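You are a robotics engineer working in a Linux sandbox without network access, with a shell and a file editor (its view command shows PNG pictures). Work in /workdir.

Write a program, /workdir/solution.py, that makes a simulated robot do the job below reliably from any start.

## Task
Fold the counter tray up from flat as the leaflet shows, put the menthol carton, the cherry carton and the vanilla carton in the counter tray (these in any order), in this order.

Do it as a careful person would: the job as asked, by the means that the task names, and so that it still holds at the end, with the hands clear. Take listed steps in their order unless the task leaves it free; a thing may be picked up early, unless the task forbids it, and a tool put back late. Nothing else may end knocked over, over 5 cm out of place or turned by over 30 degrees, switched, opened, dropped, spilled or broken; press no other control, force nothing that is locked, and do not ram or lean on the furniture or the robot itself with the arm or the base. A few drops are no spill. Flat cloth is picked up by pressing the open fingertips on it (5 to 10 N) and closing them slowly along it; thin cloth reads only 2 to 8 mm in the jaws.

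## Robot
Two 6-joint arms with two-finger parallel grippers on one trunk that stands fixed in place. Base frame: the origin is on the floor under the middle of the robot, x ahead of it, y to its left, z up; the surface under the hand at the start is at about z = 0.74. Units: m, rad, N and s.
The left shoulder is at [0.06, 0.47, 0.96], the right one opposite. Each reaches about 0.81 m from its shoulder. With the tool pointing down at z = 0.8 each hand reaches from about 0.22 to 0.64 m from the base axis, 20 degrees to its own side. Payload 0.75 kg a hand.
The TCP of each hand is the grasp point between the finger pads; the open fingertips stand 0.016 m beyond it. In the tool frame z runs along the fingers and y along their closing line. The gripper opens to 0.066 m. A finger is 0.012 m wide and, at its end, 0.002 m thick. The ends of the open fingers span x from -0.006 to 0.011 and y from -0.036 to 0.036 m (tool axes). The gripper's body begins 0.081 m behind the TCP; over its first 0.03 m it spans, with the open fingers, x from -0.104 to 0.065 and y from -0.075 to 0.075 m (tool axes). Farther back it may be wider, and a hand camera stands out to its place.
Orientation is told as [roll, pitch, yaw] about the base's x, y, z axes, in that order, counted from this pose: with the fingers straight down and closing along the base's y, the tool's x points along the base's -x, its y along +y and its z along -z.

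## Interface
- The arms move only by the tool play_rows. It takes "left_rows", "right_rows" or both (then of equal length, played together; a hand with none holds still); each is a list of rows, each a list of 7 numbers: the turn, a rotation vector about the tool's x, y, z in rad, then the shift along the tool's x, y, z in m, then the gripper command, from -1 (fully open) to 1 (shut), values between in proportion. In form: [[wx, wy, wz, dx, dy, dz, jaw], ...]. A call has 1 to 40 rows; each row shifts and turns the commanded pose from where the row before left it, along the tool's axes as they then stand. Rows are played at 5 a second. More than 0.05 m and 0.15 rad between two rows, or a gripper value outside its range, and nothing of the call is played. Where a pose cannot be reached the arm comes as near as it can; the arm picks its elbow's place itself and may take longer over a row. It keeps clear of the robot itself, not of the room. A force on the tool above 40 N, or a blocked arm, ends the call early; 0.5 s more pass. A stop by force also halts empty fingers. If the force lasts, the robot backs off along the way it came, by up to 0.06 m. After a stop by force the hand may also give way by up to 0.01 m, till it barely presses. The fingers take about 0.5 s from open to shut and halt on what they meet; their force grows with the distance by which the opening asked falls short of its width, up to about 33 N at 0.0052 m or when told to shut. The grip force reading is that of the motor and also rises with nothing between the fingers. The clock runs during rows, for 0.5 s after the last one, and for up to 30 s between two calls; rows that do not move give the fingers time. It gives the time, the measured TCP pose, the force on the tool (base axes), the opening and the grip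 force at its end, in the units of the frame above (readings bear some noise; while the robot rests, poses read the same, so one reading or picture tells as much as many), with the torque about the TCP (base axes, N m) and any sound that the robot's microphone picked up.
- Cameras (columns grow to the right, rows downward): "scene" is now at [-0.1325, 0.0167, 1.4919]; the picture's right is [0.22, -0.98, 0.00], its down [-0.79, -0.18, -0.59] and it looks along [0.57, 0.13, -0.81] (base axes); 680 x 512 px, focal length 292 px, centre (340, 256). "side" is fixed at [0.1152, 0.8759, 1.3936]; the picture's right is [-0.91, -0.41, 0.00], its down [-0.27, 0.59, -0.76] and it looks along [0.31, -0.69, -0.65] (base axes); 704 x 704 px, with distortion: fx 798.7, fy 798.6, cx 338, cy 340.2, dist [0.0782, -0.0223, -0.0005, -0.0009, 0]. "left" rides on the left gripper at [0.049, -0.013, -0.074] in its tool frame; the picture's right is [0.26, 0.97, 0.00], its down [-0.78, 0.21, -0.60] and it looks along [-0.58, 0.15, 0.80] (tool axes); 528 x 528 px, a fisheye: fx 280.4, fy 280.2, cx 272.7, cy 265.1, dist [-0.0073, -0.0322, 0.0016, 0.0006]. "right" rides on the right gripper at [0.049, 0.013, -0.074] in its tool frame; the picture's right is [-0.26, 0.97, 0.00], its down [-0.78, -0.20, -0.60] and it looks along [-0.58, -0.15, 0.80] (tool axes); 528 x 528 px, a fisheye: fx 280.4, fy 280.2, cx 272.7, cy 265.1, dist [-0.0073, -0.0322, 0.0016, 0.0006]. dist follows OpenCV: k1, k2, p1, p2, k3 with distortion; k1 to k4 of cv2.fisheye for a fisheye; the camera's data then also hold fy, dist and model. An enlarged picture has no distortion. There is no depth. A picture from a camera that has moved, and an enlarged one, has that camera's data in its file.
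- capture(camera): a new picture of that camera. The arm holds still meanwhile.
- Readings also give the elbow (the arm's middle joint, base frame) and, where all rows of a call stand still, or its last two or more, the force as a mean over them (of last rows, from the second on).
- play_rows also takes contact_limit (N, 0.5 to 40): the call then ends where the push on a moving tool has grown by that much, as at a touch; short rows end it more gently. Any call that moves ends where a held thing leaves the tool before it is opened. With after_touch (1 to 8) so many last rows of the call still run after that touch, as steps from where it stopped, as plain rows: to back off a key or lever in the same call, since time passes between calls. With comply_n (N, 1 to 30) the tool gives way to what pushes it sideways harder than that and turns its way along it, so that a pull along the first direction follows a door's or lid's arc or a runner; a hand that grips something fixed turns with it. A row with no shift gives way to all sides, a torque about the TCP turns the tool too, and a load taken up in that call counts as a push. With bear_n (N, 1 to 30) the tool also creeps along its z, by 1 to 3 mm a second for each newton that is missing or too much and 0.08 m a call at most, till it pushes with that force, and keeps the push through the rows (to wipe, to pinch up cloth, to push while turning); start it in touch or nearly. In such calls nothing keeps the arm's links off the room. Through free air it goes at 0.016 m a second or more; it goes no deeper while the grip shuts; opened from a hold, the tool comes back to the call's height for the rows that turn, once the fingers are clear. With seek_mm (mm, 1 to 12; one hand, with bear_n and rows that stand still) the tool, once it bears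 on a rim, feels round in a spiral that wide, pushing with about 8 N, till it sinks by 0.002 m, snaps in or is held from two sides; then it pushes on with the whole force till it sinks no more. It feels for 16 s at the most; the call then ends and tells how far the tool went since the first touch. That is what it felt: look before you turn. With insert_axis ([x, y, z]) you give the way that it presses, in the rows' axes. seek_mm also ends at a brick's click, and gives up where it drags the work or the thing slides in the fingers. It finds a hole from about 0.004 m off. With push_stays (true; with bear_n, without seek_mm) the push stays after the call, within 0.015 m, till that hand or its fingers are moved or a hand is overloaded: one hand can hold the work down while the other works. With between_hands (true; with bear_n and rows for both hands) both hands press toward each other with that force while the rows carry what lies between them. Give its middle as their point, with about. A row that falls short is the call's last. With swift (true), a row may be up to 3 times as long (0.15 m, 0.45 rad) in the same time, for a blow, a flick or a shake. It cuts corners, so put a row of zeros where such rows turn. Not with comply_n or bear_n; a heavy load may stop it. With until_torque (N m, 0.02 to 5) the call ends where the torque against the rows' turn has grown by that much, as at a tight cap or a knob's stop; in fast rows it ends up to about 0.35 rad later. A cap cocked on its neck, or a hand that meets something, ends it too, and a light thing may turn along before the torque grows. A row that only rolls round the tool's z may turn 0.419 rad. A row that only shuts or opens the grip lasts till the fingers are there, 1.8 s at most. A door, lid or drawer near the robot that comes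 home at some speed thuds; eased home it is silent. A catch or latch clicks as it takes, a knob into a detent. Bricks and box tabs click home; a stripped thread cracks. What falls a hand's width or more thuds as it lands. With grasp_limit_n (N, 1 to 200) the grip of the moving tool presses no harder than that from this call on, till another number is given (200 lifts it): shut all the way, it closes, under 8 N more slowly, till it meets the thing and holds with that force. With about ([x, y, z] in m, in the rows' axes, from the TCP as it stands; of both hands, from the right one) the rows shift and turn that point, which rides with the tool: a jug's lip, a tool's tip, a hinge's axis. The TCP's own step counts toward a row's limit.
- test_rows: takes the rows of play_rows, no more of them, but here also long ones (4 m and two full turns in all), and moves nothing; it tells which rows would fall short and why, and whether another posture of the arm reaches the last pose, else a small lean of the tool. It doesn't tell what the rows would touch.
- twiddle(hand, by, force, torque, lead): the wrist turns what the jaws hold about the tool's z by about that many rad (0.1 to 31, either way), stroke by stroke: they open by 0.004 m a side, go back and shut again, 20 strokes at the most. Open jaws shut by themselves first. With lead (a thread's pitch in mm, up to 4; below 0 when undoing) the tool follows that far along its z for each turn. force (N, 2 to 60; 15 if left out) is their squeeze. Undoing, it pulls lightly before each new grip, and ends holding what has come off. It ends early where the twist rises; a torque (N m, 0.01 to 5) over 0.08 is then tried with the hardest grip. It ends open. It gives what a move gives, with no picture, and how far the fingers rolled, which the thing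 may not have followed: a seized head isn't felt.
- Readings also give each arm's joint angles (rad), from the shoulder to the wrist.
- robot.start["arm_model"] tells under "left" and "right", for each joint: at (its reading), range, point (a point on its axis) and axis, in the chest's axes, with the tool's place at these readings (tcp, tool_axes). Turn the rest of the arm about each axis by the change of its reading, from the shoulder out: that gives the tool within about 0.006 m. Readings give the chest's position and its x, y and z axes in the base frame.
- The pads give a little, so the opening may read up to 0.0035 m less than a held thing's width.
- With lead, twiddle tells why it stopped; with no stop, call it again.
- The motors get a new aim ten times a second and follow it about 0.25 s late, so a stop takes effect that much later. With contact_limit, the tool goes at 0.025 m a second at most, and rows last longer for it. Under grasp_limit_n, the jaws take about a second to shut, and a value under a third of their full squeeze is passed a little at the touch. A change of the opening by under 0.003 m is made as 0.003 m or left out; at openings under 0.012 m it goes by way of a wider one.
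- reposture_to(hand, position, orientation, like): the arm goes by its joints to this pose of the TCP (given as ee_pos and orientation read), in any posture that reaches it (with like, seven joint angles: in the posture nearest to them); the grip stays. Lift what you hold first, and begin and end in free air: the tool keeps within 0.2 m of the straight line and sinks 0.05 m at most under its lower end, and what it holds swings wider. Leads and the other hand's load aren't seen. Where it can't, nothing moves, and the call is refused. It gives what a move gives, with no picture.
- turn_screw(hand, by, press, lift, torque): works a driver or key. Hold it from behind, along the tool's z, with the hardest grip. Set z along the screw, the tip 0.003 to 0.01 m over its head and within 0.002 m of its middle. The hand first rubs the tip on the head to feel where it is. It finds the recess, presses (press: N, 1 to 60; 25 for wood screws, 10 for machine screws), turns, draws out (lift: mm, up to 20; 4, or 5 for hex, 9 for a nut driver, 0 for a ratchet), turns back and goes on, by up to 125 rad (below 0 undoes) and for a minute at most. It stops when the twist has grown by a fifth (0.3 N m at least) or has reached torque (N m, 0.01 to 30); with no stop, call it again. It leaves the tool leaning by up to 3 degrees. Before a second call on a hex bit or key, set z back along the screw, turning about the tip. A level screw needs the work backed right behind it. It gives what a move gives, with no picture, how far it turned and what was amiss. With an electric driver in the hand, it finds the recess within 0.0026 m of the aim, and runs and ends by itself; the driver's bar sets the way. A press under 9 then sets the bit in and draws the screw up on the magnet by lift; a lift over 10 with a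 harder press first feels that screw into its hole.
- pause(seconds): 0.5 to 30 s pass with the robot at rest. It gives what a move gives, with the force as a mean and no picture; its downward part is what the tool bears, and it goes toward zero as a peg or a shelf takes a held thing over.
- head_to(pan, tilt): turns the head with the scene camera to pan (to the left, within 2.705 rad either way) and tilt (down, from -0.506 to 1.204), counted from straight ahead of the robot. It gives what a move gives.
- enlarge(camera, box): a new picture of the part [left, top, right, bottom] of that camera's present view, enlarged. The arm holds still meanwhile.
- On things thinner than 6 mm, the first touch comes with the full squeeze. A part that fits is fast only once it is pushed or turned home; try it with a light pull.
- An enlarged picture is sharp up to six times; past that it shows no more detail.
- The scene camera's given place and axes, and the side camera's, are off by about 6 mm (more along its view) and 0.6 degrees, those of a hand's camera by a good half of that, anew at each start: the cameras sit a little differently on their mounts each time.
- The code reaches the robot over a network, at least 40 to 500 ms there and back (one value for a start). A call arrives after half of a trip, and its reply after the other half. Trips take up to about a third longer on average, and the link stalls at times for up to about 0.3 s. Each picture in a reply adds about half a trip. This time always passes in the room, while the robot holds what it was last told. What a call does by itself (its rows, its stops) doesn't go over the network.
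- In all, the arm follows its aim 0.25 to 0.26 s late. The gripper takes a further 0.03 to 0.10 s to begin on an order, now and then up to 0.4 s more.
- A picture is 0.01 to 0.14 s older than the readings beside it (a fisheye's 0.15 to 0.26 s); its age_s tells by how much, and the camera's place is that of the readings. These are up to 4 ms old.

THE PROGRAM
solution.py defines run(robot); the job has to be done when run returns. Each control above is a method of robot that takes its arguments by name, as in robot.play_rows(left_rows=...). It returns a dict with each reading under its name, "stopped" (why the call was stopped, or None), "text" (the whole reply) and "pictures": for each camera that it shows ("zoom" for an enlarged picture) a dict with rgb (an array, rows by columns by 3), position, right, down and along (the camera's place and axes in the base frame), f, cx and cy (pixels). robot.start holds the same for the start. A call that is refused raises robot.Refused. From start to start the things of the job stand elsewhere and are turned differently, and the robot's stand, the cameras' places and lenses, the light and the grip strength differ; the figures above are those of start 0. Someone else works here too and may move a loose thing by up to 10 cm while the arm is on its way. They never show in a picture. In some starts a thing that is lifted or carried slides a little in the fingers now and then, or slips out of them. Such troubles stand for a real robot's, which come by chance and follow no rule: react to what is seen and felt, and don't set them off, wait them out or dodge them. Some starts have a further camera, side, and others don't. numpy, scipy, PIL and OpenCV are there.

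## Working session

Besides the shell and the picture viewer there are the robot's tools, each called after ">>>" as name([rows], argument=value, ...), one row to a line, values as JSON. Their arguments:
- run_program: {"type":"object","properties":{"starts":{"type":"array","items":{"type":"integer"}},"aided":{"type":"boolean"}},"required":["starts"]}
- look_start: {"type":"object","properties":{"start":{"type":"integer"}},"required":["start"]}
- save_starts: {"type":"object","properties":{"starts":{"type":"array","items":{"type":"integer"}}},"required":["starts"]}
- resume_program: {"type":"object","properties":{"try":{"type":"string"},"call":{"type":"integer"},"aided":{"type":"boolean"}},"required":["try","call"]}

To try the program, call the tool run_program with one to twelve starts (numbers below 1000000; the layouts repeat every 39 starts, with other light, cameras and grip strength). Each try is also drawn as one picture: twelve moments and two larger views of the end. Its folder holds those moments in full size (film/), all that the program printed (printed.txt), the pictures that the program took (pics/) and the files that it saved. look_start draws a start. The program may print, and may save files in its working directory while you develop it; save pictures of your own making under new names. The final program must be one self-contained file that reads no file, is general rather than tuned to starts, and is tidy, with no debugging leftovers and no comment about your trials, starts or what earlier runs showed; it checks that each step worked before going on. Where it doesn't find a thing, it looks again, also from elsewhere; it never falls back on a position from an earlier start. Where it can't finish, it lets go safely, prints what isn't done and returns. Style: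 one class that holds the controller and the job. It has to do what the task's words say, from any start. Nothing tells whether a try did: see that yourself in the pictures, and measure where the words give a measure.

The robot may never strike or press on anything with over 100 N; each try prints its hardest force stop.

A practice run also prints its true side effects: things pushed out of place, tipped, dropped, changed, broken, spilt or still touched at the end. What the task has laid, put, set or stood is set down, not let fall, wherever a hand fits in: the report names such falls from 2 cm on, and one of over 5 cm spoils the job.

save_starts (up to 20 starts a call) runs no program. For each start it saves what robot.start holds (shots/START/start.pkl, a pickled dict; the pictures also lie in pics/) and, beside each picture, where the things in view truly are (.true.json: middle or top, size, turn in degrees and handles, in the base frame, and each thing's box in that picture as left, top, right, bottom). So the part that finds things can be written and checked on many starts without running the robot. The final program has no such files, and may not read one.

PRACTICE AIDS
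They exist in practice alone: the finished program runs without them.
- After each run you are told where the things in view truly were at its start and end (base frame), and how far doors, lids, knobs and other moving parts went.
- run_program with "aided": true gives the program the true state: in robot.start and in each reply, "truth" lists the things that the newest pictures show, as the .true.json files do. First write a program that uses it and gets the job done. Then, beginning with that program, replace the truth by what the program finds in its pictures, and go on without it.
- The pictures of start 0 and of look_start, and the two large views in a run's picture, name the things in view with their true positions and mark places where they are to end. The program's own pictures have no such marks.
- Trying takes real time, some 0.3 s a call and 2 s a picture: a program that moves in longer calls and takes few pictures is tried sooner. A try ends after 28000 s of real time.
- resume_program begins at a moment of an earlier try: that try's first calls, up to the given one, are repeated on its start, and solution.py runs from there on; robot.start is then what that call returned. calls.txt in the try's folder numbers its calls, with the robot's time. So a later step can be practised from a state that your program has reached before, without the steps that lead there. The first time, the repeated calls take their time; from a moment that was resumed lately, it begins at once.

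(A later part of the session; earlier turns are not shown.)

```bash
cd /workdir; cat src/f_fold.py
```

```text
    # -- Bringing the tray to where both hands can work on it -----------------------------------

    def choose_bench(self):
        """The x, y, yaw for the tray that keeps it on the table, off the stand and within reach."""
        def cost(pose):
            origin, axes = lying(pose)
            far = origin + np.array([(u, -0.115, 0) for u in np.linspace(-0.165, 0.165, 12)]) @ axes.T
            near = origin + np.array([(u, 0.115, 0) for u in (-0.06, 0.06)]) @ axes.T
            floor = origin + np.array([(u, FLOOR_V, 0) for u in (-FLOOR_U, FLOOR_U)]) @ axes.T
            gap = self.stand_gap(far).min()
            return (abs(pose[0] - 0.395) + abs(pose[1]) / 2 + abs(pose[2] - 90) / 1000
                    + 2 * max(0.05 - gap, 0) + 20 * max(0.02 - gap, 0) + 4 * max(0.265 - near[:, 0].min(), 0)
                    + sum(0.02 for corner in floor for margin in (0, 0.01, 0.02) if not self.on_table(corner, margin)))

        poses = itertools.product(np.arange(0.35, 0.431, 0.005), np.arange(-0.06, 0.061, 0.02), range(74, 107, 4))
        return np.array(min(poses, key=cost))

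    def off_bench(self):
        """Whether the tray lies too far from its place; the fine calibration needs it closer than the folding."""
        slack = np.array([0.012, 0.03, 7] if 'squared' in self.done else [0.006, 0.015, 3])
        return (np.abs(self.tray[:3] - self.bench) > slack).any()

    def drag_points(self, side, poses, spots):
        """For each of these spots on the tray at which the hand can follow it along poses: its waypoints."""
        found = {}
        for spot in spots:
            for lean, yaw in itertools.product((10, 20, 30), (-90, 0, 90)):
                tips = [origin + axes @ [*spot, CARD] for origin, axes in map(lying, poses)]
                toward = unit(np.cross(Z, shoulder(side) - tips[len(tips) // 2]))
                axes = spin(toward, lean) @ spin(-side * Z, yaw) @ DOWN
                path = [aim(tip, axes, TOGETHER) for tip in tips]
                if all(self.is_clear(side, point) for point in path) and reachable(side, varied(path[0], 0.09 * Z)):
                    found[spot, lean, yaw] = path
        return found

    def move_tray(self):
        """Bring the tray to the bench by a raised wall if a hand can take one, else under the fingertips."""
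        for sv, side in itertools.product(SIGNS, sorted(SIGNS, key=lambda side: -side * self.tray[1])):
            point = self.astride(side, sv, gap=0.045)
            if (self.angle('wall', sv) > 55 and not 15 < self.angle('outer', side) < 80
                    and all(self.is_clear(side, varied(point, z * Z)) for z in (0, 0.07))
                    and reachable(side, carried(point, self.tray, self.bench))):
                return self.pull_tray(side, sv)
        return self.drag_tray()

    def pull_tray(self, side, sv):
        self.grip_wall(side, sv)
        poses = np.linspace(self.tray[:3], self.bench, 12)
        self.play({side: [carried(self.astride(side, sv), self.tray, pose) for pose in poses]})
        self.tray[:3] = self.bench
        self.release_wall(side, sv)

    def drag_tray(self):
        """Slide the tray along under the fingertips: with both hands it turns too, with one it only shifts."""
        poses = np.linspace(self.tray[:3], self.bench, 5)
        flat = max(self.angle('wall', sv) for sv in SIGNS) < 30
        spots = [(0.142, 0), (0.142, -0.04), (0.085, 0), (0.085, -0.04), (0.085, 0.04), (0.03, -0.04)] if flat else [(0.06, 0)]
        paths = None
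        if abs(self.bench[2] - self.tray[2]) > 2:
            left, right = (self.drag_points(side, poses, [(side * u, v) for u, v in spots]) for side in SIGNS)
            pairs = sorted(itertools.product(left, right), key=lambda pair: pair[1][0][0] - pair[0][0][0])
            paths = next(({1: left[a], -1: right[b]} for a, b in pairs
                          if min(map(apart, left[a], right[b])) > 0.045), None)
        poses[:, 2] = self.tray[2]
        for share, side in itertools.product((1, 0.5), sorted(SIGNS, key=lambda side: -side * self.tray[1])):
            if paths is None:
                singles = self.drag_points(side, poses[0] + share * (poses - poses[0]),
                                           [(0, 0)] + [(s * u, v) for u, v in spots for s in (side, -side)])
                paths = next(({side: path} for path in singles.values()), None)
        if paths is None:
            raise RuntimeError('the tray is out of reach')
        self.travel({side: varied(path[0], 0.07 * Z) for side, path in paths.items()})
        self.follow_tray()
        self.press({side: path[0] for side, path in paths.items()}, 14)
        slides = {}
        count = 2 + int(max(np.linalg.norm(path[-1].tip - path[0].tip) for path in paths.values()) / 0.012)
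        for side, path in paths.items():
            hold, shifts = self.arms[side].aim, np.array([point.tip - path[0].tip for point in path])
            shifts = np.array([np.interp(np.linspace(0, 4, count + 1), range(5), column) for column in shifts.T]).T
            slides[side] = [varied(hold, shift, force=hold.force + 3 * unit(shift - last + 1e-9 * Z))
                            for last, shift in zip(shifts, shifts[1:])] + [varied(hold, shifts[-1])]
        self.play(slides)
        self.lift(paths)

    # -- Folding --------------------------------------------------------------------------------

    def tool(self, out, tilt, nose, lean=0):
        """Tool axes that close along out and turn the nose to nose; the wrist leans to out by tilt, to nose by lean."""
        across = out * cosd(tilt) - Z * sind(tilt)
        along = -(out * sind(tilt) + Z * cosd(tilt))
        across *= -np.sign(np.cross(across, along) @ nose)
        along = along * cosd(lean) - nose * sind(lean)
        return np.c_[np.cross(across, along), across, along]

    def least_lean(self, side, path_for, least=0):
        """The smallest lean to the hand's own side with which it reaches all of path_for(lean)."""
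        for lean in range(least, 41, 5):
            if all(reachable(side, point) for point in path_for(lean)):
                return lean
        raise RuntimeError('the tray is out of reach')

    def hold_down(self, side, u, v, axes, force, others=None):
        """Pin the card to the table with shut fingers, while the other hand may go to wait at a waypoint."""
        self.travel({side: aim(self.at(u, v, 0.075), axes, TOGETHER), **(others or {})})
        self.follow_tray()
        self.press({side: aim(self.at(u, v, CARD), axes, TOGETHER)}, force)
        if abs(v) < FLOOR_V or self.angle('wall', -1) < 3:
            self.follow_tray()
        return self.braced(side)

    def lifting_hand(self):
        """The hand on whose side the blank's near edge leaves more room before the robot's body."""
        return 1 if self.tray[2] < 86 else -1

    def pin_far_wall(self, side, others):
        u = 0.01 * side

        def point(lean, z=0.):
            return aim(self.at(u, -0.078, z), self.tool(self.way(0, 1), -5, self.way(-side, 0), -lean), TOGETHER)

        lean = self.least_lean(side, lambda lean: [point(lean), point(lean, 0.1)], 10)
        return self.hold_down(side, u, -0.078, point(lean).axes, 21, others)

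    def near_edge(self, side, pivot, angle, beyond=0., push=0., rise=0., tilt=10, depth=0., lean=0):
        """A waypoint for the outer finger's pad on the blank's near edge, as that swings up about the far crease."""
        out, up = (self.way(0, cosd(a), sind(a)) for a in (angle, angle + 90))
        axes = self.tool(self.way(0, 1), tilt, self.way(-side, 0), -lean)
        tip = pivot + out * (2 * FLOOR_V + WALL + beyond) + axes[:, 2] * depth - self.way(0, 0.096 * depth)
        return aim(tip, axes, 0.04, self.way(0, 1), rise * up - push * (out + self.way(0.11 * side, 0)))

    def crack(self):
        """Start the far crease: pin the far wall, and lift the near edge by the friction of a finger pushed on it."""
        side = self.lifting_hand()
        other, u = -side, 0.06 * side
        self.loose.add(('wall', -1))

        def beside(z):
            return varied(self.near_edge(side, self.at(u, -FLOOR_V, 0), 0, 0.005), z * Z)

        brace = self.pin_far_wall(other, {side: beside(0.075)})
        self.go(side, beside(0.008), 0.012)
        self.go(side, beside(-0.002), 0.004, free=False)
        arm = self.arms[side]
        arm.goal = arm.q
        pivot = self.at(u, -FLOOR_V, self.here(side, finger=self.way(0, 1)).tip[2] - TABLE + 0.0003)
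        outward, gap = self.way(0.11 * side, 1), arm.gap

        def play(points, shares):
            self.play({side: points, other: [brace(-outward * push * share) for share in shares]})

        def edge(*numbers):
            return self.near_edge(side, pivot, *numbers)

        push = 9
        play([edge(0, 0.003, 0, -1), edge(0, 0, 0, -2), edge(0, -0.001, push / 2, -2), edge(0, -0.002, push, -3)],
             (0, 0, 0.25, 0.5))
        # The finger gives a little under the push, which tells that the push has arrived.
        while arm.gap - gap < 0.0015 and push < 12:
            push += 1.5
            play([edge(0, -0.002, push, -3)], [0.5])
        play([edge(a, -0.002, push, min(2.5, 0.2 * a)) for a in (0, 0, *ramp(0, 32, 2))]
             + [edge(a, -0.002, push) for a in ramp(32, 10, 2.5)], [0.5])
        play([edge(10), edge(10, 0.005), edge(10, 0.01)], (0.25, 0))
        self.lift(SIGNS)

    def raise_near_wall(self):
        """Pin the far wall so that the rest tips up, get a finger under the near wall, grip that and fold it over."""
        side = self.lifting_hand()
        other, u = -side, 0.06 * side
        start = np.clip(self.angle('wall', -1) - 3, 3, 17)
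        self.loose.add(('wall', 1))

        def edge(*numbers):
            return self.near_edge(side, self.at(u, -FLOOR_V, 0.002), *numbers)

        def forked(floor, wall, lean, force=0., gap=SHUT):
            tip = self.at(u, -FLOOR_V, 0.003) + sum(length * self.way(0, cosd(a), sind(a))
                                                    for length, a in ((2 * FLOOR_V, floor), (0.017, wall)))
            axes = self.tool(self.way(0, 1), 90 - wall, self.way(-side, 0), -lean)
            return aim(tip + self.way(0, 0.0015) * (gap > 0), axes, gap, self.way(0, 1), -force * Z)

        def lifting(angle):
            push = np.interp(angle, [start, start + 3, 30, 40], [0, 4, 4, 0])
            tilt, depth, leaning = (np.interp(angle, [start, max(start + 3, 17), 45], values)
                                    for values in ((20, 20, 40), (0.01, 0.012, 0.037), (0, 0, lean)))
            return edge(angle, -0.0005 * push, push, 2.5, tilt, depth, leaning)

        lean = self.least_lean(side, lambda lean: [forked(0, 133, lean), forked(0, 75, lean), forked(45, 50, lean)])
        self.pin_far_wall(other, {side: varied(edge(0, 0.008, 0, 0, 12), 0.11 * Z)})
        self.go(side, edge(start, 0.008, 0, 0, 14, 0.01))
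        self.play({side: [edge(start, 0.004, 0, 0, 20, 0.01), edge(start, 0, 0, 0, 20, 0.01)]
                   + [lifting(a) for a in ramp(start, 45, 2.5)]})
        self.play({side: [forked(45, 47, lean, 0, gap) for gap in (0.03, 0.02, 0.012, 0.005, SHUT, SHUT, SHUT)]})
        self.arms[side].grips = 'card'
        self.play({side: [forked(a, a + 2, lean) for a in (*ramp(45, 55, 2.5), *ramp(55, 35, 5))]})
        self.lift([other], 0.04)
        self.go(other, varied(self.arms[other].aim, self.way(0.19 * other, 0, 0.14)), 0.03)
        corners = [(35, 37), (20, 55), (0, 75), (0, 95), (0, 115), (0, 133)]
        self.play({side: [forked(floor, wall, lean, np.interp(wall, [50, 130], [2, 9]))
                          for a, b in zip(corners, corners[1:]) for floor, wall in np.linspace(a, b, 6)[1:]]})
        let_go = varied(forked(0, 70, lean), gap=0.024)
        self.play({side: [forked(0, wall, lean, 2) for wall in ramp(133, 70, 6)] + [let_go] * 2})
        self.arms[side].grips = None
        self.go(side, varied(let_go, 0.06 * self.way(0, cosd(70), sind(70))))

    def work_wall(self, sv, hold_v, first):
        """Pin the floor with one hand and bring the other to first(side, axes), outside a long wall."""
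        side = 1 if self.tray[1] > -0.01 else -1
        axes = {s: self.tool(self.way(0, 1), 0, self.way(s, 0), 25) for s in SIGNS}
        self.hold_down(-side, -0.032 * side, sv * hold_v, axes[-side], 22)
        point = first(side, axes[side])
        self.travel({side: varied(point, self.way(0.03 * side, 0, 0.07))})
        self.go(side, point)
        return side, axes[side]

    def on_wall(self, side, sv, angle, radius):
        """A point on the outside of a long wall at this fold, and the direction that folds it further."""
        along, inward = (self.way(0, sv * cosd(a), sind(a)) for a in (angle, angle + 90))
        return self.at(0.028 * side, sv * FLOOR_V, CARD / 2) + along * radius - inward * CARD / 2, inward

    def scoop_wall(self, sv):
        """Swing a long wall that has been started up past upright, on the pad of one open finger."""
        start = np.clip(self.angle('wall', sv) - 4, 8, 17)

        def point(side, axes, angle, share=1., clear=0.):
            edge, inward = self.on_wall(side, sv, angle, np.interp(angle, [80, 95], [WALL, 0.044]) + clear)
            depth = np.interp(angle, [8, 20, 80, 95], [0.002, 0.01, 0.012, 0])
            force = 6 * inward + self.way(0, -sv) * np.interp(angle, [20, 70], [6, 0])
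            return aim(edge - depth * Z, axes, np.interp(angle, [30, 70], [0.06, 0.03]), self.way(0, sv), force * share)

        side, axes = self.work_wall(sv, 0.02, lambda side, axes: point(side, axes, start, 0, 0.008))
        brace = self.braced(-side)
        path = [point(side, axes, start, share) for share in (0, 0.5, 1)] + [point(side, axes, a) for a in ramp(start, 104, 6)]
        path += [point(side, axes, a, 0, 0.003) for a in ramp(104, 45, 10)]
        self.play({side: path, -side: [brace(0.5 * p.force * [1, 1, 0]) for p in path]})
        self.lift(SIGNS)

    def crease_wall(self, sv):
        """Press a long wall far over a few times, so that it springs back no farther than upright."""
        def point(side, axes, angle, force=0., radius=0.045):
            tip, inward = self.on_wall(side, sv, angle, radius)
            return aim(tip - inward * CARD / 2, axes, TOGETHER, force=inward * min(force, 7) - Z * max(force - 7, 0))

        self.loose.update(('ear', su, sv) for su in SIGNS)
        wall = self.angle('wall', sv)
        start, rounds = min(wall - 20, 55), self.tries[self.crease_wall, sv]
        side, axes = self.work_wall(sv, -0.02, lambda side, axes: point(side, axes, start, 0, 0.048))
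        for cycle in range(3 if wall < 80 else 1):
            force = min(16 + 3 * (cycle + rounds), 28)
            self.play({side: [point(side, axes, a, np.interp(a, [65, 125, 135, 146], [0, 7, 7, force]), 0.045 + 0.003 * (a > 135))
                              for a in (*ramp(start, 130, 10), *ramp(130, 146, 4), 146, 146, 146, 146)]})
            self.play({side: [point(side, axes, a) for a in (146, 135, 125, 110, 100, 90, 80, 70, 60)]})
        self.go(side, varied(self.arms[side].aim, self.way(0.04 * side, 0, 0.06)))
        self.lift([-side])

    def fold_ear(self, su, sv):
        """Sweep an ear round into the tray and pinch it against its wall, which the other hand props outward."""
        side, out = su, self.way(0, sv)

        def propping(tilt):
            return self.tool(out, tilt, self.way(-side, 0), 18)

        self.hold_down(-side, -0.012 * su, sv * 0.03, propping(0), 18)
        hold = self.arms[-side].aim
        props = [aim(hold.tip, propping(tilt), TOGETHER, force=hold.force) for tilt in (0, 4, 8, 11)]
        self.play({-side: props[1:]})
        self.follow_tray()
        axes = self.tool(self.way(0, sv), 0, self.way(su, 0), 12)

        def inner_finger(u, v, gap):
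            return aim(self.at(su * u, sv * v, 0.027), axes, gap, -out)

        def sweeping(angle):
            v = FLOOR_V + 0.006 - 0.036 * sind(angle)
            return inner_finger(EAR_U + 0.036 * cosd(angle), v, np.clip(0.092 - v, 0.01, 0.056))

        def pinching(gap):
            return inner_finger(0.095, 0.067 - gap, gap)

        start = np.clip(self.angle('ear', su, sv) - 35, -85, 20)
        self.travel({side: varied(sweeping(start), 0.06 * Z)})
        self.go(side, sweeping(start))
        self.play({side: [sweeping(a) for a in ramp(start, 120, 15)]})
        self.play({side: [pinching(gap) for gap in (0.045, 0.036, 0.03, 0.021, 0.012, 0.012, 0.012)]})
        self.play({side: [pinching(0.03), pinching(0.036)] + [sweeping(a) for a in (120, 105, 90, 75, 60, 45)]})
        self.lift([side], 0.06)
        self.play({-side: props[::-2]})
        self.lift([-side])

    def astride(self, side, sv, fold=None, force=0., tilt=0., gap=SHUT):
        """A waypoint for fingers astride a long wall, at a fold of that wall and a tilt of the tray."""
        fold = min(self.angle('wall', sv), 86) if fold is None else fold
        reach = self.way(0, sv * (2 * FLOOR_V + 0.0185 * cosd(fold)), CARD / 2 + 0.0185 * sind(fold))
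        tip = self.at(0.03 * side, -sv * FLOOR_V, 0) + spin(self.way(sv, 0), tilt) @ reach
        return aim(tip, self.tool(self.way(0, sv), 90 - fold - tilt, self.way(-side, 0), -20), gap, force=-force * Z)

    def grip_wall(self, side, sv):
        self.travel({side: varied(self.astride(side, sv, gap=0.045), self.way(0, 0.006 * sv, 0.06))})
        self.follow_tray()
        self.go(side, varied(self.astride(side, sv, gap=0.045), 0.002 * Z))
        self.play({side: [self.astride(side, sv, gap=gap) for gap in (0.035, 0.025, 0.015, 0.005, SHUT, SHUT, SHUT)]})
        self.arms[side].grips = 'card'

    def release_wall(self, side, sv):
        fold = UPRIGHT + 1 + self.wall_bias[sv]
        self.play({side: [self.astride(side, sv, fold - short, 5) for short in (4, 2, 0, 0)]
                   + [self.astride(side, sv, fold, 2, 0, gap) for gap in (0.004, 0.01, 0.02, 0.03, 0.045)]})
        self.arms[side].grips = None
        self.lift([side])

    def set_wall(self, sv):
        """Stand a long wall just short of upright, where its ears fit under the top of the end wall."""
        if ('set', sv) in self.done:
            self.wall_bias[sv] = np.clip(self.wall_bias[sv] + UPRIGHT - self.angle('wall', sv), -4, 6)
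        side = -1 if self.angle('outer', -1) < 15 else 1
        self.grip_wall(side, sv)
        self.release_wall(side, sv)
        self.done.add(('set', sv))

    def raise_end(self, su):
        """Tilt the tray by its near wall, get a finger under an end flap and swing that up."""
        side, out = su, self.way(su, 0)
        self.loose.update((name, su) for name in ('outer', 'top', 'inner'))
        self.grip_wall(-side, 1)
        self.follow_tray()

        def finger(tip, tilt=28, force=0 * Z):
            return aim(tip, self.tool(out, tilt, self.way(0, -1)), 0.04, out, force)

        def swinging(angle):
            along, up = (self.way(su * cosd(a), 0, sind(a)) for a in (angle, angle + 90))
            crease = self.at(su * (FLOOR_U + CARD / 2), np.interp(angle, [10, 50], [0.015, 0]), 0)
            return finger(crease + along * np.interp(angle, [3, 12, 40, 70], [0.1, 0.097, 0.089, 0.08]),
                          np.interp(angle, [12, 45, 90], [28, 38, 8]), 1.5 * up)

        self.play({-side: [self.astride(-side, 1, 86, 0, tilt) for tilt in (0, 4, 8, 12, 15)]})
        self.travel({side: finger(self.at(su * 0.24, 0.015, 0.07))})
        self.go(side, finger(self.at(su * 0.24, 0.015, 0.006)))
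        self.go(side, finger(self.at(su * 0.219, 0.015, 0.006)), 0.01)
        self.play({side: [swinging(a) for a in (4, 5, 6, 7, 8, 8)],
                   -side: [self.astride(-side, 1, 86, force, tilt)
                           for force, tilt in ((0, 12), (0, 8), (0, 4), (2, 0), (8, 0), (13, 0))]})
        self.play({side: [swinging(a) for a in (*ramp(8, 92, 6), *ramp(92, 30, 9))]})
        self.go(side, varied(self.arms[side].aim, 0.07 * unit(out + Z), force=0 * Z))
        self.release_wall(-side, 1)

    def on_flap(self, su, outer, bend, radius):
        """A point on the outside of an end flap's inner wall, and the direction that folds it further."""
        def along(angle):
            return self.way(su * cosd(angle), 0, sind(angle))

        crease = self.at(su * FLOOR_U, 0, CARD / 2) + OUTER * along(outer) + TOP * along(outer + rolled(bend)[0])
        return crease + radius * along(outer + bend) - CARD / 2 * along(outer + bend + 90), along(outer + bend + 90)

    def flap_finger(self, su, tip, tilt, force=0 * Z):
        out = self.way(su, 0)
        return aim(tip + 0.001 * out, self.tool(out, tilt, self.way(0, -1)), 0.06, -out, force)

    def roll_end(self, su):
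        """Pin the floor, roll an end flap over the ears from wherever it stands, and push its inner wall home."""
        side, out = su, self.way(su, 0)
        outer, bend = self.angle('outer', su), max(self.angle('top', su) + self.angle('inner', su) - 8, 0)

        def rolling(outer, bend):
            tip, inward = self.on_flap(su, outer, bend, np.interp(bend, [90, 150], [0.033, 0.045]))
            return self.flap_finger(su, tip, np.interp(bend, [0, 90, 120, 150], [35, 30, 15, 5]), 3 * inward * (outer == 90))

        def cradling(outer, radius, tilt, gap=OPEN):
            tip = self.at(su * (FLOOR_U + 0.001 + radius * cosd(outer)), 0, radius * sind(outer))
            return aim(tip, self.tool(out, tilt, self.way(0, -1)), gap, out)

        self.hold_down(-side, -0.015 * su, 0, self.tool(self.way(0, 1), 0, -out, 22), 21)
        if outer > 80 and bend > 142:
            path, bend = [varied(rolling(90, 158), force=0 * Z)], 158
        elif bend > 65:
            # A flap that has sprung back is hooked: the outer finger raises it till the inner one can bear on it.
            path = [cradling(a, np.interp(a, [50, 90], [0.04, 0.046]), 38) for a in np.linspace(outer - 6, 90, 8)]
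            path += [cradling(90, 0.046, 38, gap) for gap in (OPEN, 0.055, 0.045, 0.045)]
            path += [cradling(90, np.interp(tilt, [3, 38], [0.034, 0.046]), tilt, 0.045) for tilt in ramp(38, 3, 6)]
            bend = 120
        else:
            path = [varied(rolling(outer - 4, bend), 0.01 * out)] + [rolling(a, bend) for a in ramp(outer - 6, 90, 8)]
        self.travel({side: varied(path[0], -0.07 * path[0].axes[:, 2])})
        self.go(side, path[0])
        self.play({side: path + [rolling(90, b) for b in (*ramp(bend, max(bend, 120), 10), *ramp(max(bend, 120), 158, 6.5))]})
        self.push_home(su)
        self.lift(SIGNS)
        self.done.add(('pushed', su))

    def push_home(self, su):
        """Push an inner wall upright. The finger's friction lifts the tabs over the floor, then draws them down."""
        side, out, brace = su, self.way(su, 0), self.braced(-su)
        start = self.on_flap(su, 90, 158, 0.045)[0]
        for most, upward in ((18, 0.35), (20, 0.25), (22, 0.2), (22, 0.4)):
            steps = np.repeat(np.arange(1, 7), 3)
            pushes = np.minimum(most * (0.19 + 0.22 * steps), most)
            self.play({side: [self.flap_finger(su, start + 0.0022 * k * (out + upward * Z), np.interp(k, [1, 6], [5, 2]),
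                                               push * (out + upward * Z)) for k, push in zip(steps, pushes)],
                       -side: [brace(0.65 * push * out) for push in pushes]})
            home = self.here(side, finger=-out)
            reached = su * local(self.tray, home.tip)[0]
            if reached > 0.1045:
                break
            self.play({side: [self.flap_finger(su, start + k * (home.tip - start), 5) for k in (0.7, 0.4, 0.1, 0, 0)],
                       -side: [brace()]})
        if not 0.1045 < reached < 0.116:
            self.go(side, self.flap_finger(su, start, 5))
            raise RuntimeError('the inner wall has not gone home')
        self.arms[side].goal = self.arms[side].q
        self.play({side: [varied(home, 0.001 * out, force=17 * (out + 0.2 * Z))] * 3})
        self.arms[side].goal, home = self.arms[side].q, self.here(side, finger=-out)
        pushes = (14, 12, 10, 10, 8, 6, 4, 2, 0)
        self.play({side: [varied(home, -Z * min(0.0008 * k, 0.004), force=push * (out - Z * min(0.25 * k, 0.5)))
                          for k, push in enumerate(pushes)]
                   + [varied(home, -back * out - 0.004 * Z) for back in (0.002, 0.005, 0.01)],
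                   -side: [brace(0.65 * push * out) for push in pushes]})

    def seat_end(self, su):
        """Press on the top of a rolled end till its tabs click into the floor."""
        side, axes = su, self.tool(self.way(0, 1), 0, self.way(su, 0))
        self.travel({side: aim(self.at(su * 0.11, 0, 0.11), axes, 0.02)})
        self.follow_tray()
        self.press({side: aim(self.at(su * 0.11, 0, 0.058), axes, 0.02)}, 22)
        self.lift([side], 0.05)
        self.done.discard(('pushed', su))
        if 'click' in self.heard or self.tries[self.seat_end, su] > 4:
            self.done.add(('seated', su))
            self.heard = ''
```

```bash
cd /workdir; cat src/g_job.py
```

```text
    # -- The cartons ----------------------------------------------------------------------------

    def in_the_way(self, pose):
        """Whether a carton at this pose would meet the tray on its way to the bench, or the hands at work there."""
        zones = [(at, size) for at in np.linspace(self.tray[:3], self.bench, 6) for size in ((0.24, 0.075), (0.18, 0.125))]
        zones += [(np.r_[at[:2], self.tray[2]], size) for at, size in zones]
        zones += [(self.bench, (0.275, 0.07)), (self.bench, (0.2, 0.15))]
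        corners = carton_corners(pose)
        corners = np.vstack([corners, corners.mean(0)])
        return any((np.abs(local(at, corners)[:, :2]) < size).all(1).any() for at, size in zones)

    def spare_places(self, name):
        """Free places on the table for a carton, the nearest and handiest first."""
        pose = self.cartons[name]
        others = [other for key, other in self.cartons.items() if key != name]
        places = [np.array([x, y, 0]) for x in np.arange(0.29, 0.56, 0.04) for y in np.arange(-0.51, 0.52, 0.03)]
        places.sort(key=lambda at: np.linalg.norm(at[:2] - pose[:2]) + 0.5 * abs(at[0] - 0.4))
        return (at for at in places
                if self.on_table(at, 0.06) and all(np.linalg.norm(at[:2] - other[:2]) > 0.11 for other in others)
                and not any(self.in_the_way(at + [dx, dy, 0]) for dx in (-0.02, 0.02) for dy in (-0.025, 0.025)))

    def grip_on(self, pose, grip, gap, height=0.):
        """The waypoint for a carton at this pose; grip is the hand's turn, pitch and roll against the carton."""
        half_turn, pitch, roll = grip
        axes = spin(Z, pose[2] + half_turn) @ spin(Y, pitch) @ spin(X, roll) @ DOWN
        return aim(lying(pose)[0] + Z * (height + GRIP_HEIGHT), axes, gap)

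    def plan_move(self, name, places, height):
        """A hand, a grip and a place with which a carton can be taken and set down, or None."""
        pose = self.cartons[name]
        gap = 0.056 if self.slot_of(pose) is not None else OPEN
        rolls = (0,) if height else (0, 10, -10, 20, -20)
        grips = sorted(itertools.product((0, 180), (0, 12, -12, 24, -24, 36, -36), rolls),
                       key=lambda grip: abs(grip[1]) + 2 * abs(grip[2]))

        def suits(side, at, grip, gap, height):
            return all(self.is_clear(side, self.grip_on(at, grip, gap, height + up), name) for up in (0, 0.045, 0.09))

        takes = [(side, grip) for grip in grips for side in sorted(SIGNS, key=lambda side: -side * pose[1])
                 if suits(side, pose, grip, gap, 0)][:12]
        for at, (side, grip) in itertools.product(places, takes):
            for turned in (0, 180):
                goal = at + [0, 0, turned - grip[0]]
                if suits(side, goal, grip, 0.052, height):
                    return side, grip, goal, gap
        return None

    def carry_path(self, side, name, end):
        """From where the hand holds a carton to a waypoint, as low as the tray and the other cartons allow."""
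        path = swing(side, self.arms[side].aim, end)
        path = [point for a, b in zip([self.arms[side].aim] + path, path) for point in line(a, b, 0.02)]
        heights = []
        for point in path:
            near_tray = (np.abs(local(self.tray, point.tip)[:2]) < (0.2 if 'folded' in self.done else 0.31, 0.145)).all()
            near_carton = any(np.linalg.norm(pose[:2] - point.tip[:2]) < 0.12 for key, pose in self.cartons.items() if key != name)
            heights.append(0.075 if near_tray and 'squared' in self.done else 0.062 if near_carton else 0.018)
        base = TABLE + GRIP_HEIGHT
        path = [varied(point, Z * (base + height - point.tip[2])) for point, height in zip(path, heights)]
        return line(self.arms[side].aim, path[0]) + [p for a, b in zip(path, path[1:]) for p in line(a, b, 0.025)]

    def move_carton(self, name, side, grip, goal, gap, height):
        """Take a carton, checking by the hand's camera that it is still there, and set it down gently at goal."""
        pose, arm = self.cartons[name], self.arms[side]
        floor = CARD if self.slot_of(pose) is not None else 0
        self.travel({side: self.grip_on(pose, grip, gap, 0.075)})
        self.anchor(side)
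        seen = find_carton(*self.hand_view(side), table_grid(pose[:2], (0.16, 0.16), 0.001), name, lambda _: True)
        if seen is None and name in self.missed:
            seen = pose.copy()
        if seen is None or np.linalg.norm(seen[:2] - pose[:2]) > 0.025:
            self.missed.add(name)
            raise RuntimeError(f'the {name} carton is not where it was')
        self.missed.discard(name)
        seen[2] = pose[2] + (seen[2] - pose[2] + 90) % 180 - 90
        self.go(side, self.grip_on(seen, grip, gap, 0.04))
        self.go(side, self.grip_on(seen, grip, gap, floor), 0.012)
        self.play({side: [varied(arm.aim, gap=SHUT)] * 6}, grasp_limit_n=GRIP_FORCE)
        arm.grips = 'carton'
        self.check_hold(side, name)
        self.dropped.add(name)
        taken = self.here(side).tip[2] - arm.aim.tip[2]
        self.play({side: self.carry_path(side, name, self.grip_on(goal, grip, SHUT, height))}, free=True)
        self.check_hold(side, name)
        if height:
            before = self.tray
            self.follow_tray(within=0.03)
            goal = np.r_[self.at(*local(before, lying(goal)[0]))[:2], goal[2] + self.tray[2] - before[2]]
            self.go(side, self.grip_on(goal, grip, SHUT, 0.07))
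        self.go(side, self.grip_on(goal, grip, SHUT, height + taken + 0.012), 0.012)
        self.go(side, self.grip_on(goal, grip, SHUT, height + taken - 0.002), 0.004, free=False)
        self.check_hold(side, name)
        self.let_go(side)
        self.cartons[name] = goal
        self.dropped.discard(name)

    def check_hold(self, side, name):
        if not CARTON[1] - 0.007 < self.arms[side].gap < CARTON[1] + 0.008:
            raise RuntimeError(f'the {name} carton is not held well')

    def let_go(self, side):
        arm = self.arms[side]
        self.play({side: [varied(arm.aim, gap=min(arm.gap + 0.008, OPEN), force=0 * Z)] * 3}, grasp_limit_n=200)
        arm.grips = None
        self.lift([side], 0.07)

    def slot_of(self, pose):
        """Which third of the folded tray a carton stands in, or None if it is not in the tray."""
        if 'folded' not in self.done:
            return None
        u, v, _ = local(self.tray, lying(pose)[0])
        return int(np.clip(round(u / SLOT_PITCH), -1, 1)) if abs(u) < 0.1 and abs(v) < 0.05 else None

    def slot_poses(self, slots):
        """Places for a carton in these thirds of the tray: their middles, then a little to either side."""
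        return [np.r_[self.at(slot * SLOT_PITCH + shift, 0, 0)[:2], self.tray[2] - 90]
                for slot in slots for shift in ((0, 0.002, -0.002, 0.004, -0.004) if slot == 0 else (0, -0.002 * slot))]

    def misfit(self, name):
        """How far the corners of a carton in the tray stand out of their place along the tray."""
        pose = self.cartons[name]
        return np.abs(local(self.tray, carton_corners(pose))[:, 0] - self.slot_of(pose) * SLOT_PITCH).max() - CARTON[1] / 2

    def put_aside(self, name):
        move = self.plan_move(name, itertools.islice(self.spare_places(name), 30), 0)
        return self.draw_near(name) if move is None else self.move_carton(name, *move, 0)

    def draw_near(self, name):
        """Slide a carton that no hand can take towards a shoulder, under the fingertips."""
        top = lying(self.cartons[name])[0] + Z * CARTON[2]
        others = [pose for key, pose in self.cartons.items() if key != name]

        def has_room(point):
            return ((np.abs(local(self.tray, point.tip)[:2]) > (0.17, 0.115)).any()
                    and all(np.linalg.norm(pose[:2] - point.tip[:2]) > 0.075 for pose in others))

        for lean, veer, side in itertools.product((20, 30, 40, 50, 58), (0, 30, -30, 60, -60), SIGNS):
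            toward = unit((shoulder(side) - top) * [1, 1, 0])
            axes = spin(np.cross(Z, toward), lean) @ self.tool(np.cross(Z, toward), 0, -toward)
            way = spin(Z, veer) @ toward
            path = [aim(top + k * way, axes, TOGETHER) for k in np.arange(-0.006, 0.07, 0.008)]
            if (all(self.is_clear(side, point, name) for point in path + [varied(path[0], 0.06 * Z)])
                    and all(map(has_room, path[4:]))):
                self.travel({side: varied(path[0], 0.04 * Z)})
                self.press({side: path[0]}, 10)
                hold = self.arms[side].aim
                self.play({side: [varied(hold, point.tip - path[0].tip, force=hold.force + 3 * way) for point in path]})
                return self.lift([side], 0.05)
        raise RuntimeError(f'the {name} carton cannot be moved')

    def put_in(self, name):
        """Put a carton into a free third of the tray, or else make the move that prepares for that."""
        taken = {self.slot_of(pose): key for key, pose in self.cartons.items() if key != name}
        free = [slot for slot in sorted((1, 0, -1), key=lambda slot: -slot * self.cartons[name][1]) if slot not in taken]
        taken.pop(None, None)
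        moves, attempt = [(name, free)], self.tries[self.put_in, name]
        if attempt > 2 and attempt % 2:
            moves += [(key, [slot]) for slot, key in taken.items() if self.misfit(key) > 0.005]
            moves += [(key, free) for slot, key in taken.items() if slot == 0]
        for key, slots in moves:
            move = self.plan_move(key, self.slot_poses(slots), CARD)
            if move is not None:
                return self.move_carton(key, *move, CARD)
        if self.slot_of(self.cartons[name]) is not None:
            return self.dropped.discard(name)
        return self.move_tray() if attempt > 2 and self.off_bench() else self.put_aside(name)

    def seek_carton(self, name):
        """Look for a carton that the head does not see with the hands' cameras, from above."""
        for side, y in itertools.product(SIGNS, (0.12, 0.4)):
            self.travel({side: aim(np.array([0.33, side * y, TABLE + 0.25]), spin(Y, 15) @ DOWN, OPEN)})
            pose = find_carton(*self.hand_view(side), table_grid((0.5, side * y), (0.3, 0.3), 0.002), name, lambda _: True)
            self.park()
            if pose is not None:
                self.cartons[name] = pose
                return self.put_in(name) if self.slot_of(pose) is None else self.done.add(('found', name))
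        raise RuntimeError(f'the {name} carton was not found')

    # -- The job --------------------------------------------------------------------------------

    def is_rolled(self, su):
        return self.angle('outer', su) > 80 and self.angle('top', su) + self.angle('inner', su) > 150

    def folding_step(self):
        """The leaflet's next step for the tray as it is now: long walls, ears, then each end."""
        if self.angle('wall', 1) < 12:
            return (self.crack,) if self.angle('wall', -1) < 4 else (self.raise_near_wall,)
        for sv in (-1, 1):
            if self.angle('wall', sv) < 45:
                return self.scoop_wall, sv
        for sv in (-1, 1):
            if self.angle('wall', sv) > 88:
                self.done.add(('creased', sv))
            if ('creased', sv) not in self.done:
                return self.crease_wall, sv
        for su, sv in itertools.product(SIGNS, SIGNS):
            if self.angle('outer', su) < 15 and self.angle('ear', su, sv) < 75:
                return self.fold_ear, su, sv
        for su in SIGNS:
            if self.is_rolled(su):
                if ('seated', su) not in self.done:
                    return self.seat_end if ('pushed', su) in self.done else self.roll_end, su
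                continue
            self.done.discard(('seated', su))
            if self.angle('outer', su) < 15:
                return self.raise_end, su
            for sv in SIGNS:
                if abs(self.angle('wall', sv) - UPRIGHT) > 2 and self.tries[self.set_wall, sv] < 3:
                    return self.set_wall, sv
            return self.roll_end, su
        return None

    def next_step(self):
        """What to do next, as a method and its arguments, or None when the job is done."""
        if 'rough' not in self.done:
            return self.calibrate, 'rough', 4
        if self.bench is None:
            self.bench = self.choose_bench()
        if all(self.is_rolled(su) and ('seated', su) in self.done for su in SIGNS):
            self.done.add('folded')
            self.tray[3:], self.loose = 90, set()
        if 'folded' not in self.done:
            for name, pose in self.cartons.items():
                if name not in self.unseen and self.in_the_way(pose):
                    return self.put_aside, name
            if self.off_bench():
                return self.move_tray,
            if 'squared' not in self.done:
                return self.calibrate, 'squared', len(VIEWS)
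            return self.folding_step()
        for name in CARTON_COLOURS:
            if name in self.unseen and ('found', name) not in self.done:
                return self.seek_carton, name
            if self.slot_of(self.cartons[name]) is None or name in self.dropped:
                return self.put_in, name
        return None

    def recover(self):
        """Set down or let go of what the hands hold, and raise them."""
        for side, arm in self.arms.items():
            if arm.grips == 'carton' and arm.gap > 0.03:
                with suppress(RuntimeError):
                    self.go(side, varied(arm.aim, Z * (TABLE + CARD + GRIP_HEIGHT - arm.aim.tip[2])), 0.008, free=False)
            if arm.grips:
                with suppress(RuntimeError):
                    self.let_go(side)
        for side, arm in self.arms.items():
            if arm.aim.tip[2] < TABLE + 0.09:
                with suppress(RuntimeError):
                    self.lift([side])

    def attempt(self, step, *arguments):
        """Try a step, and tell whether it went through."""
        try:
            step(*arguments)
        except RuntimeError as trouble:
            print(f'{step.__name__}: {trouble}')
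            self.recover()
            return False
        return True

    def run(self):
        """Look and take the next step, till nothing is left to do or one step has been tried too often."""
        self.wake()
        while any(self.attempt(self.survey) for _ in range(4)):
            step = self.next_step()
            if step is None:
                return
            self.tries[step] += 1
            if self.tries[step] > MOST_TRIES:
                break
            self.attempt(*step)
        missing = [f'putting in the {name} carton' for name in CARTON_COLOURS
                   if name not in self.cartons or self.slot_of(self.cartons[name]) is None]
        print('Not done:', ', '.join(['folding the tray'] * ('folded' not in self.done) + missing))
```

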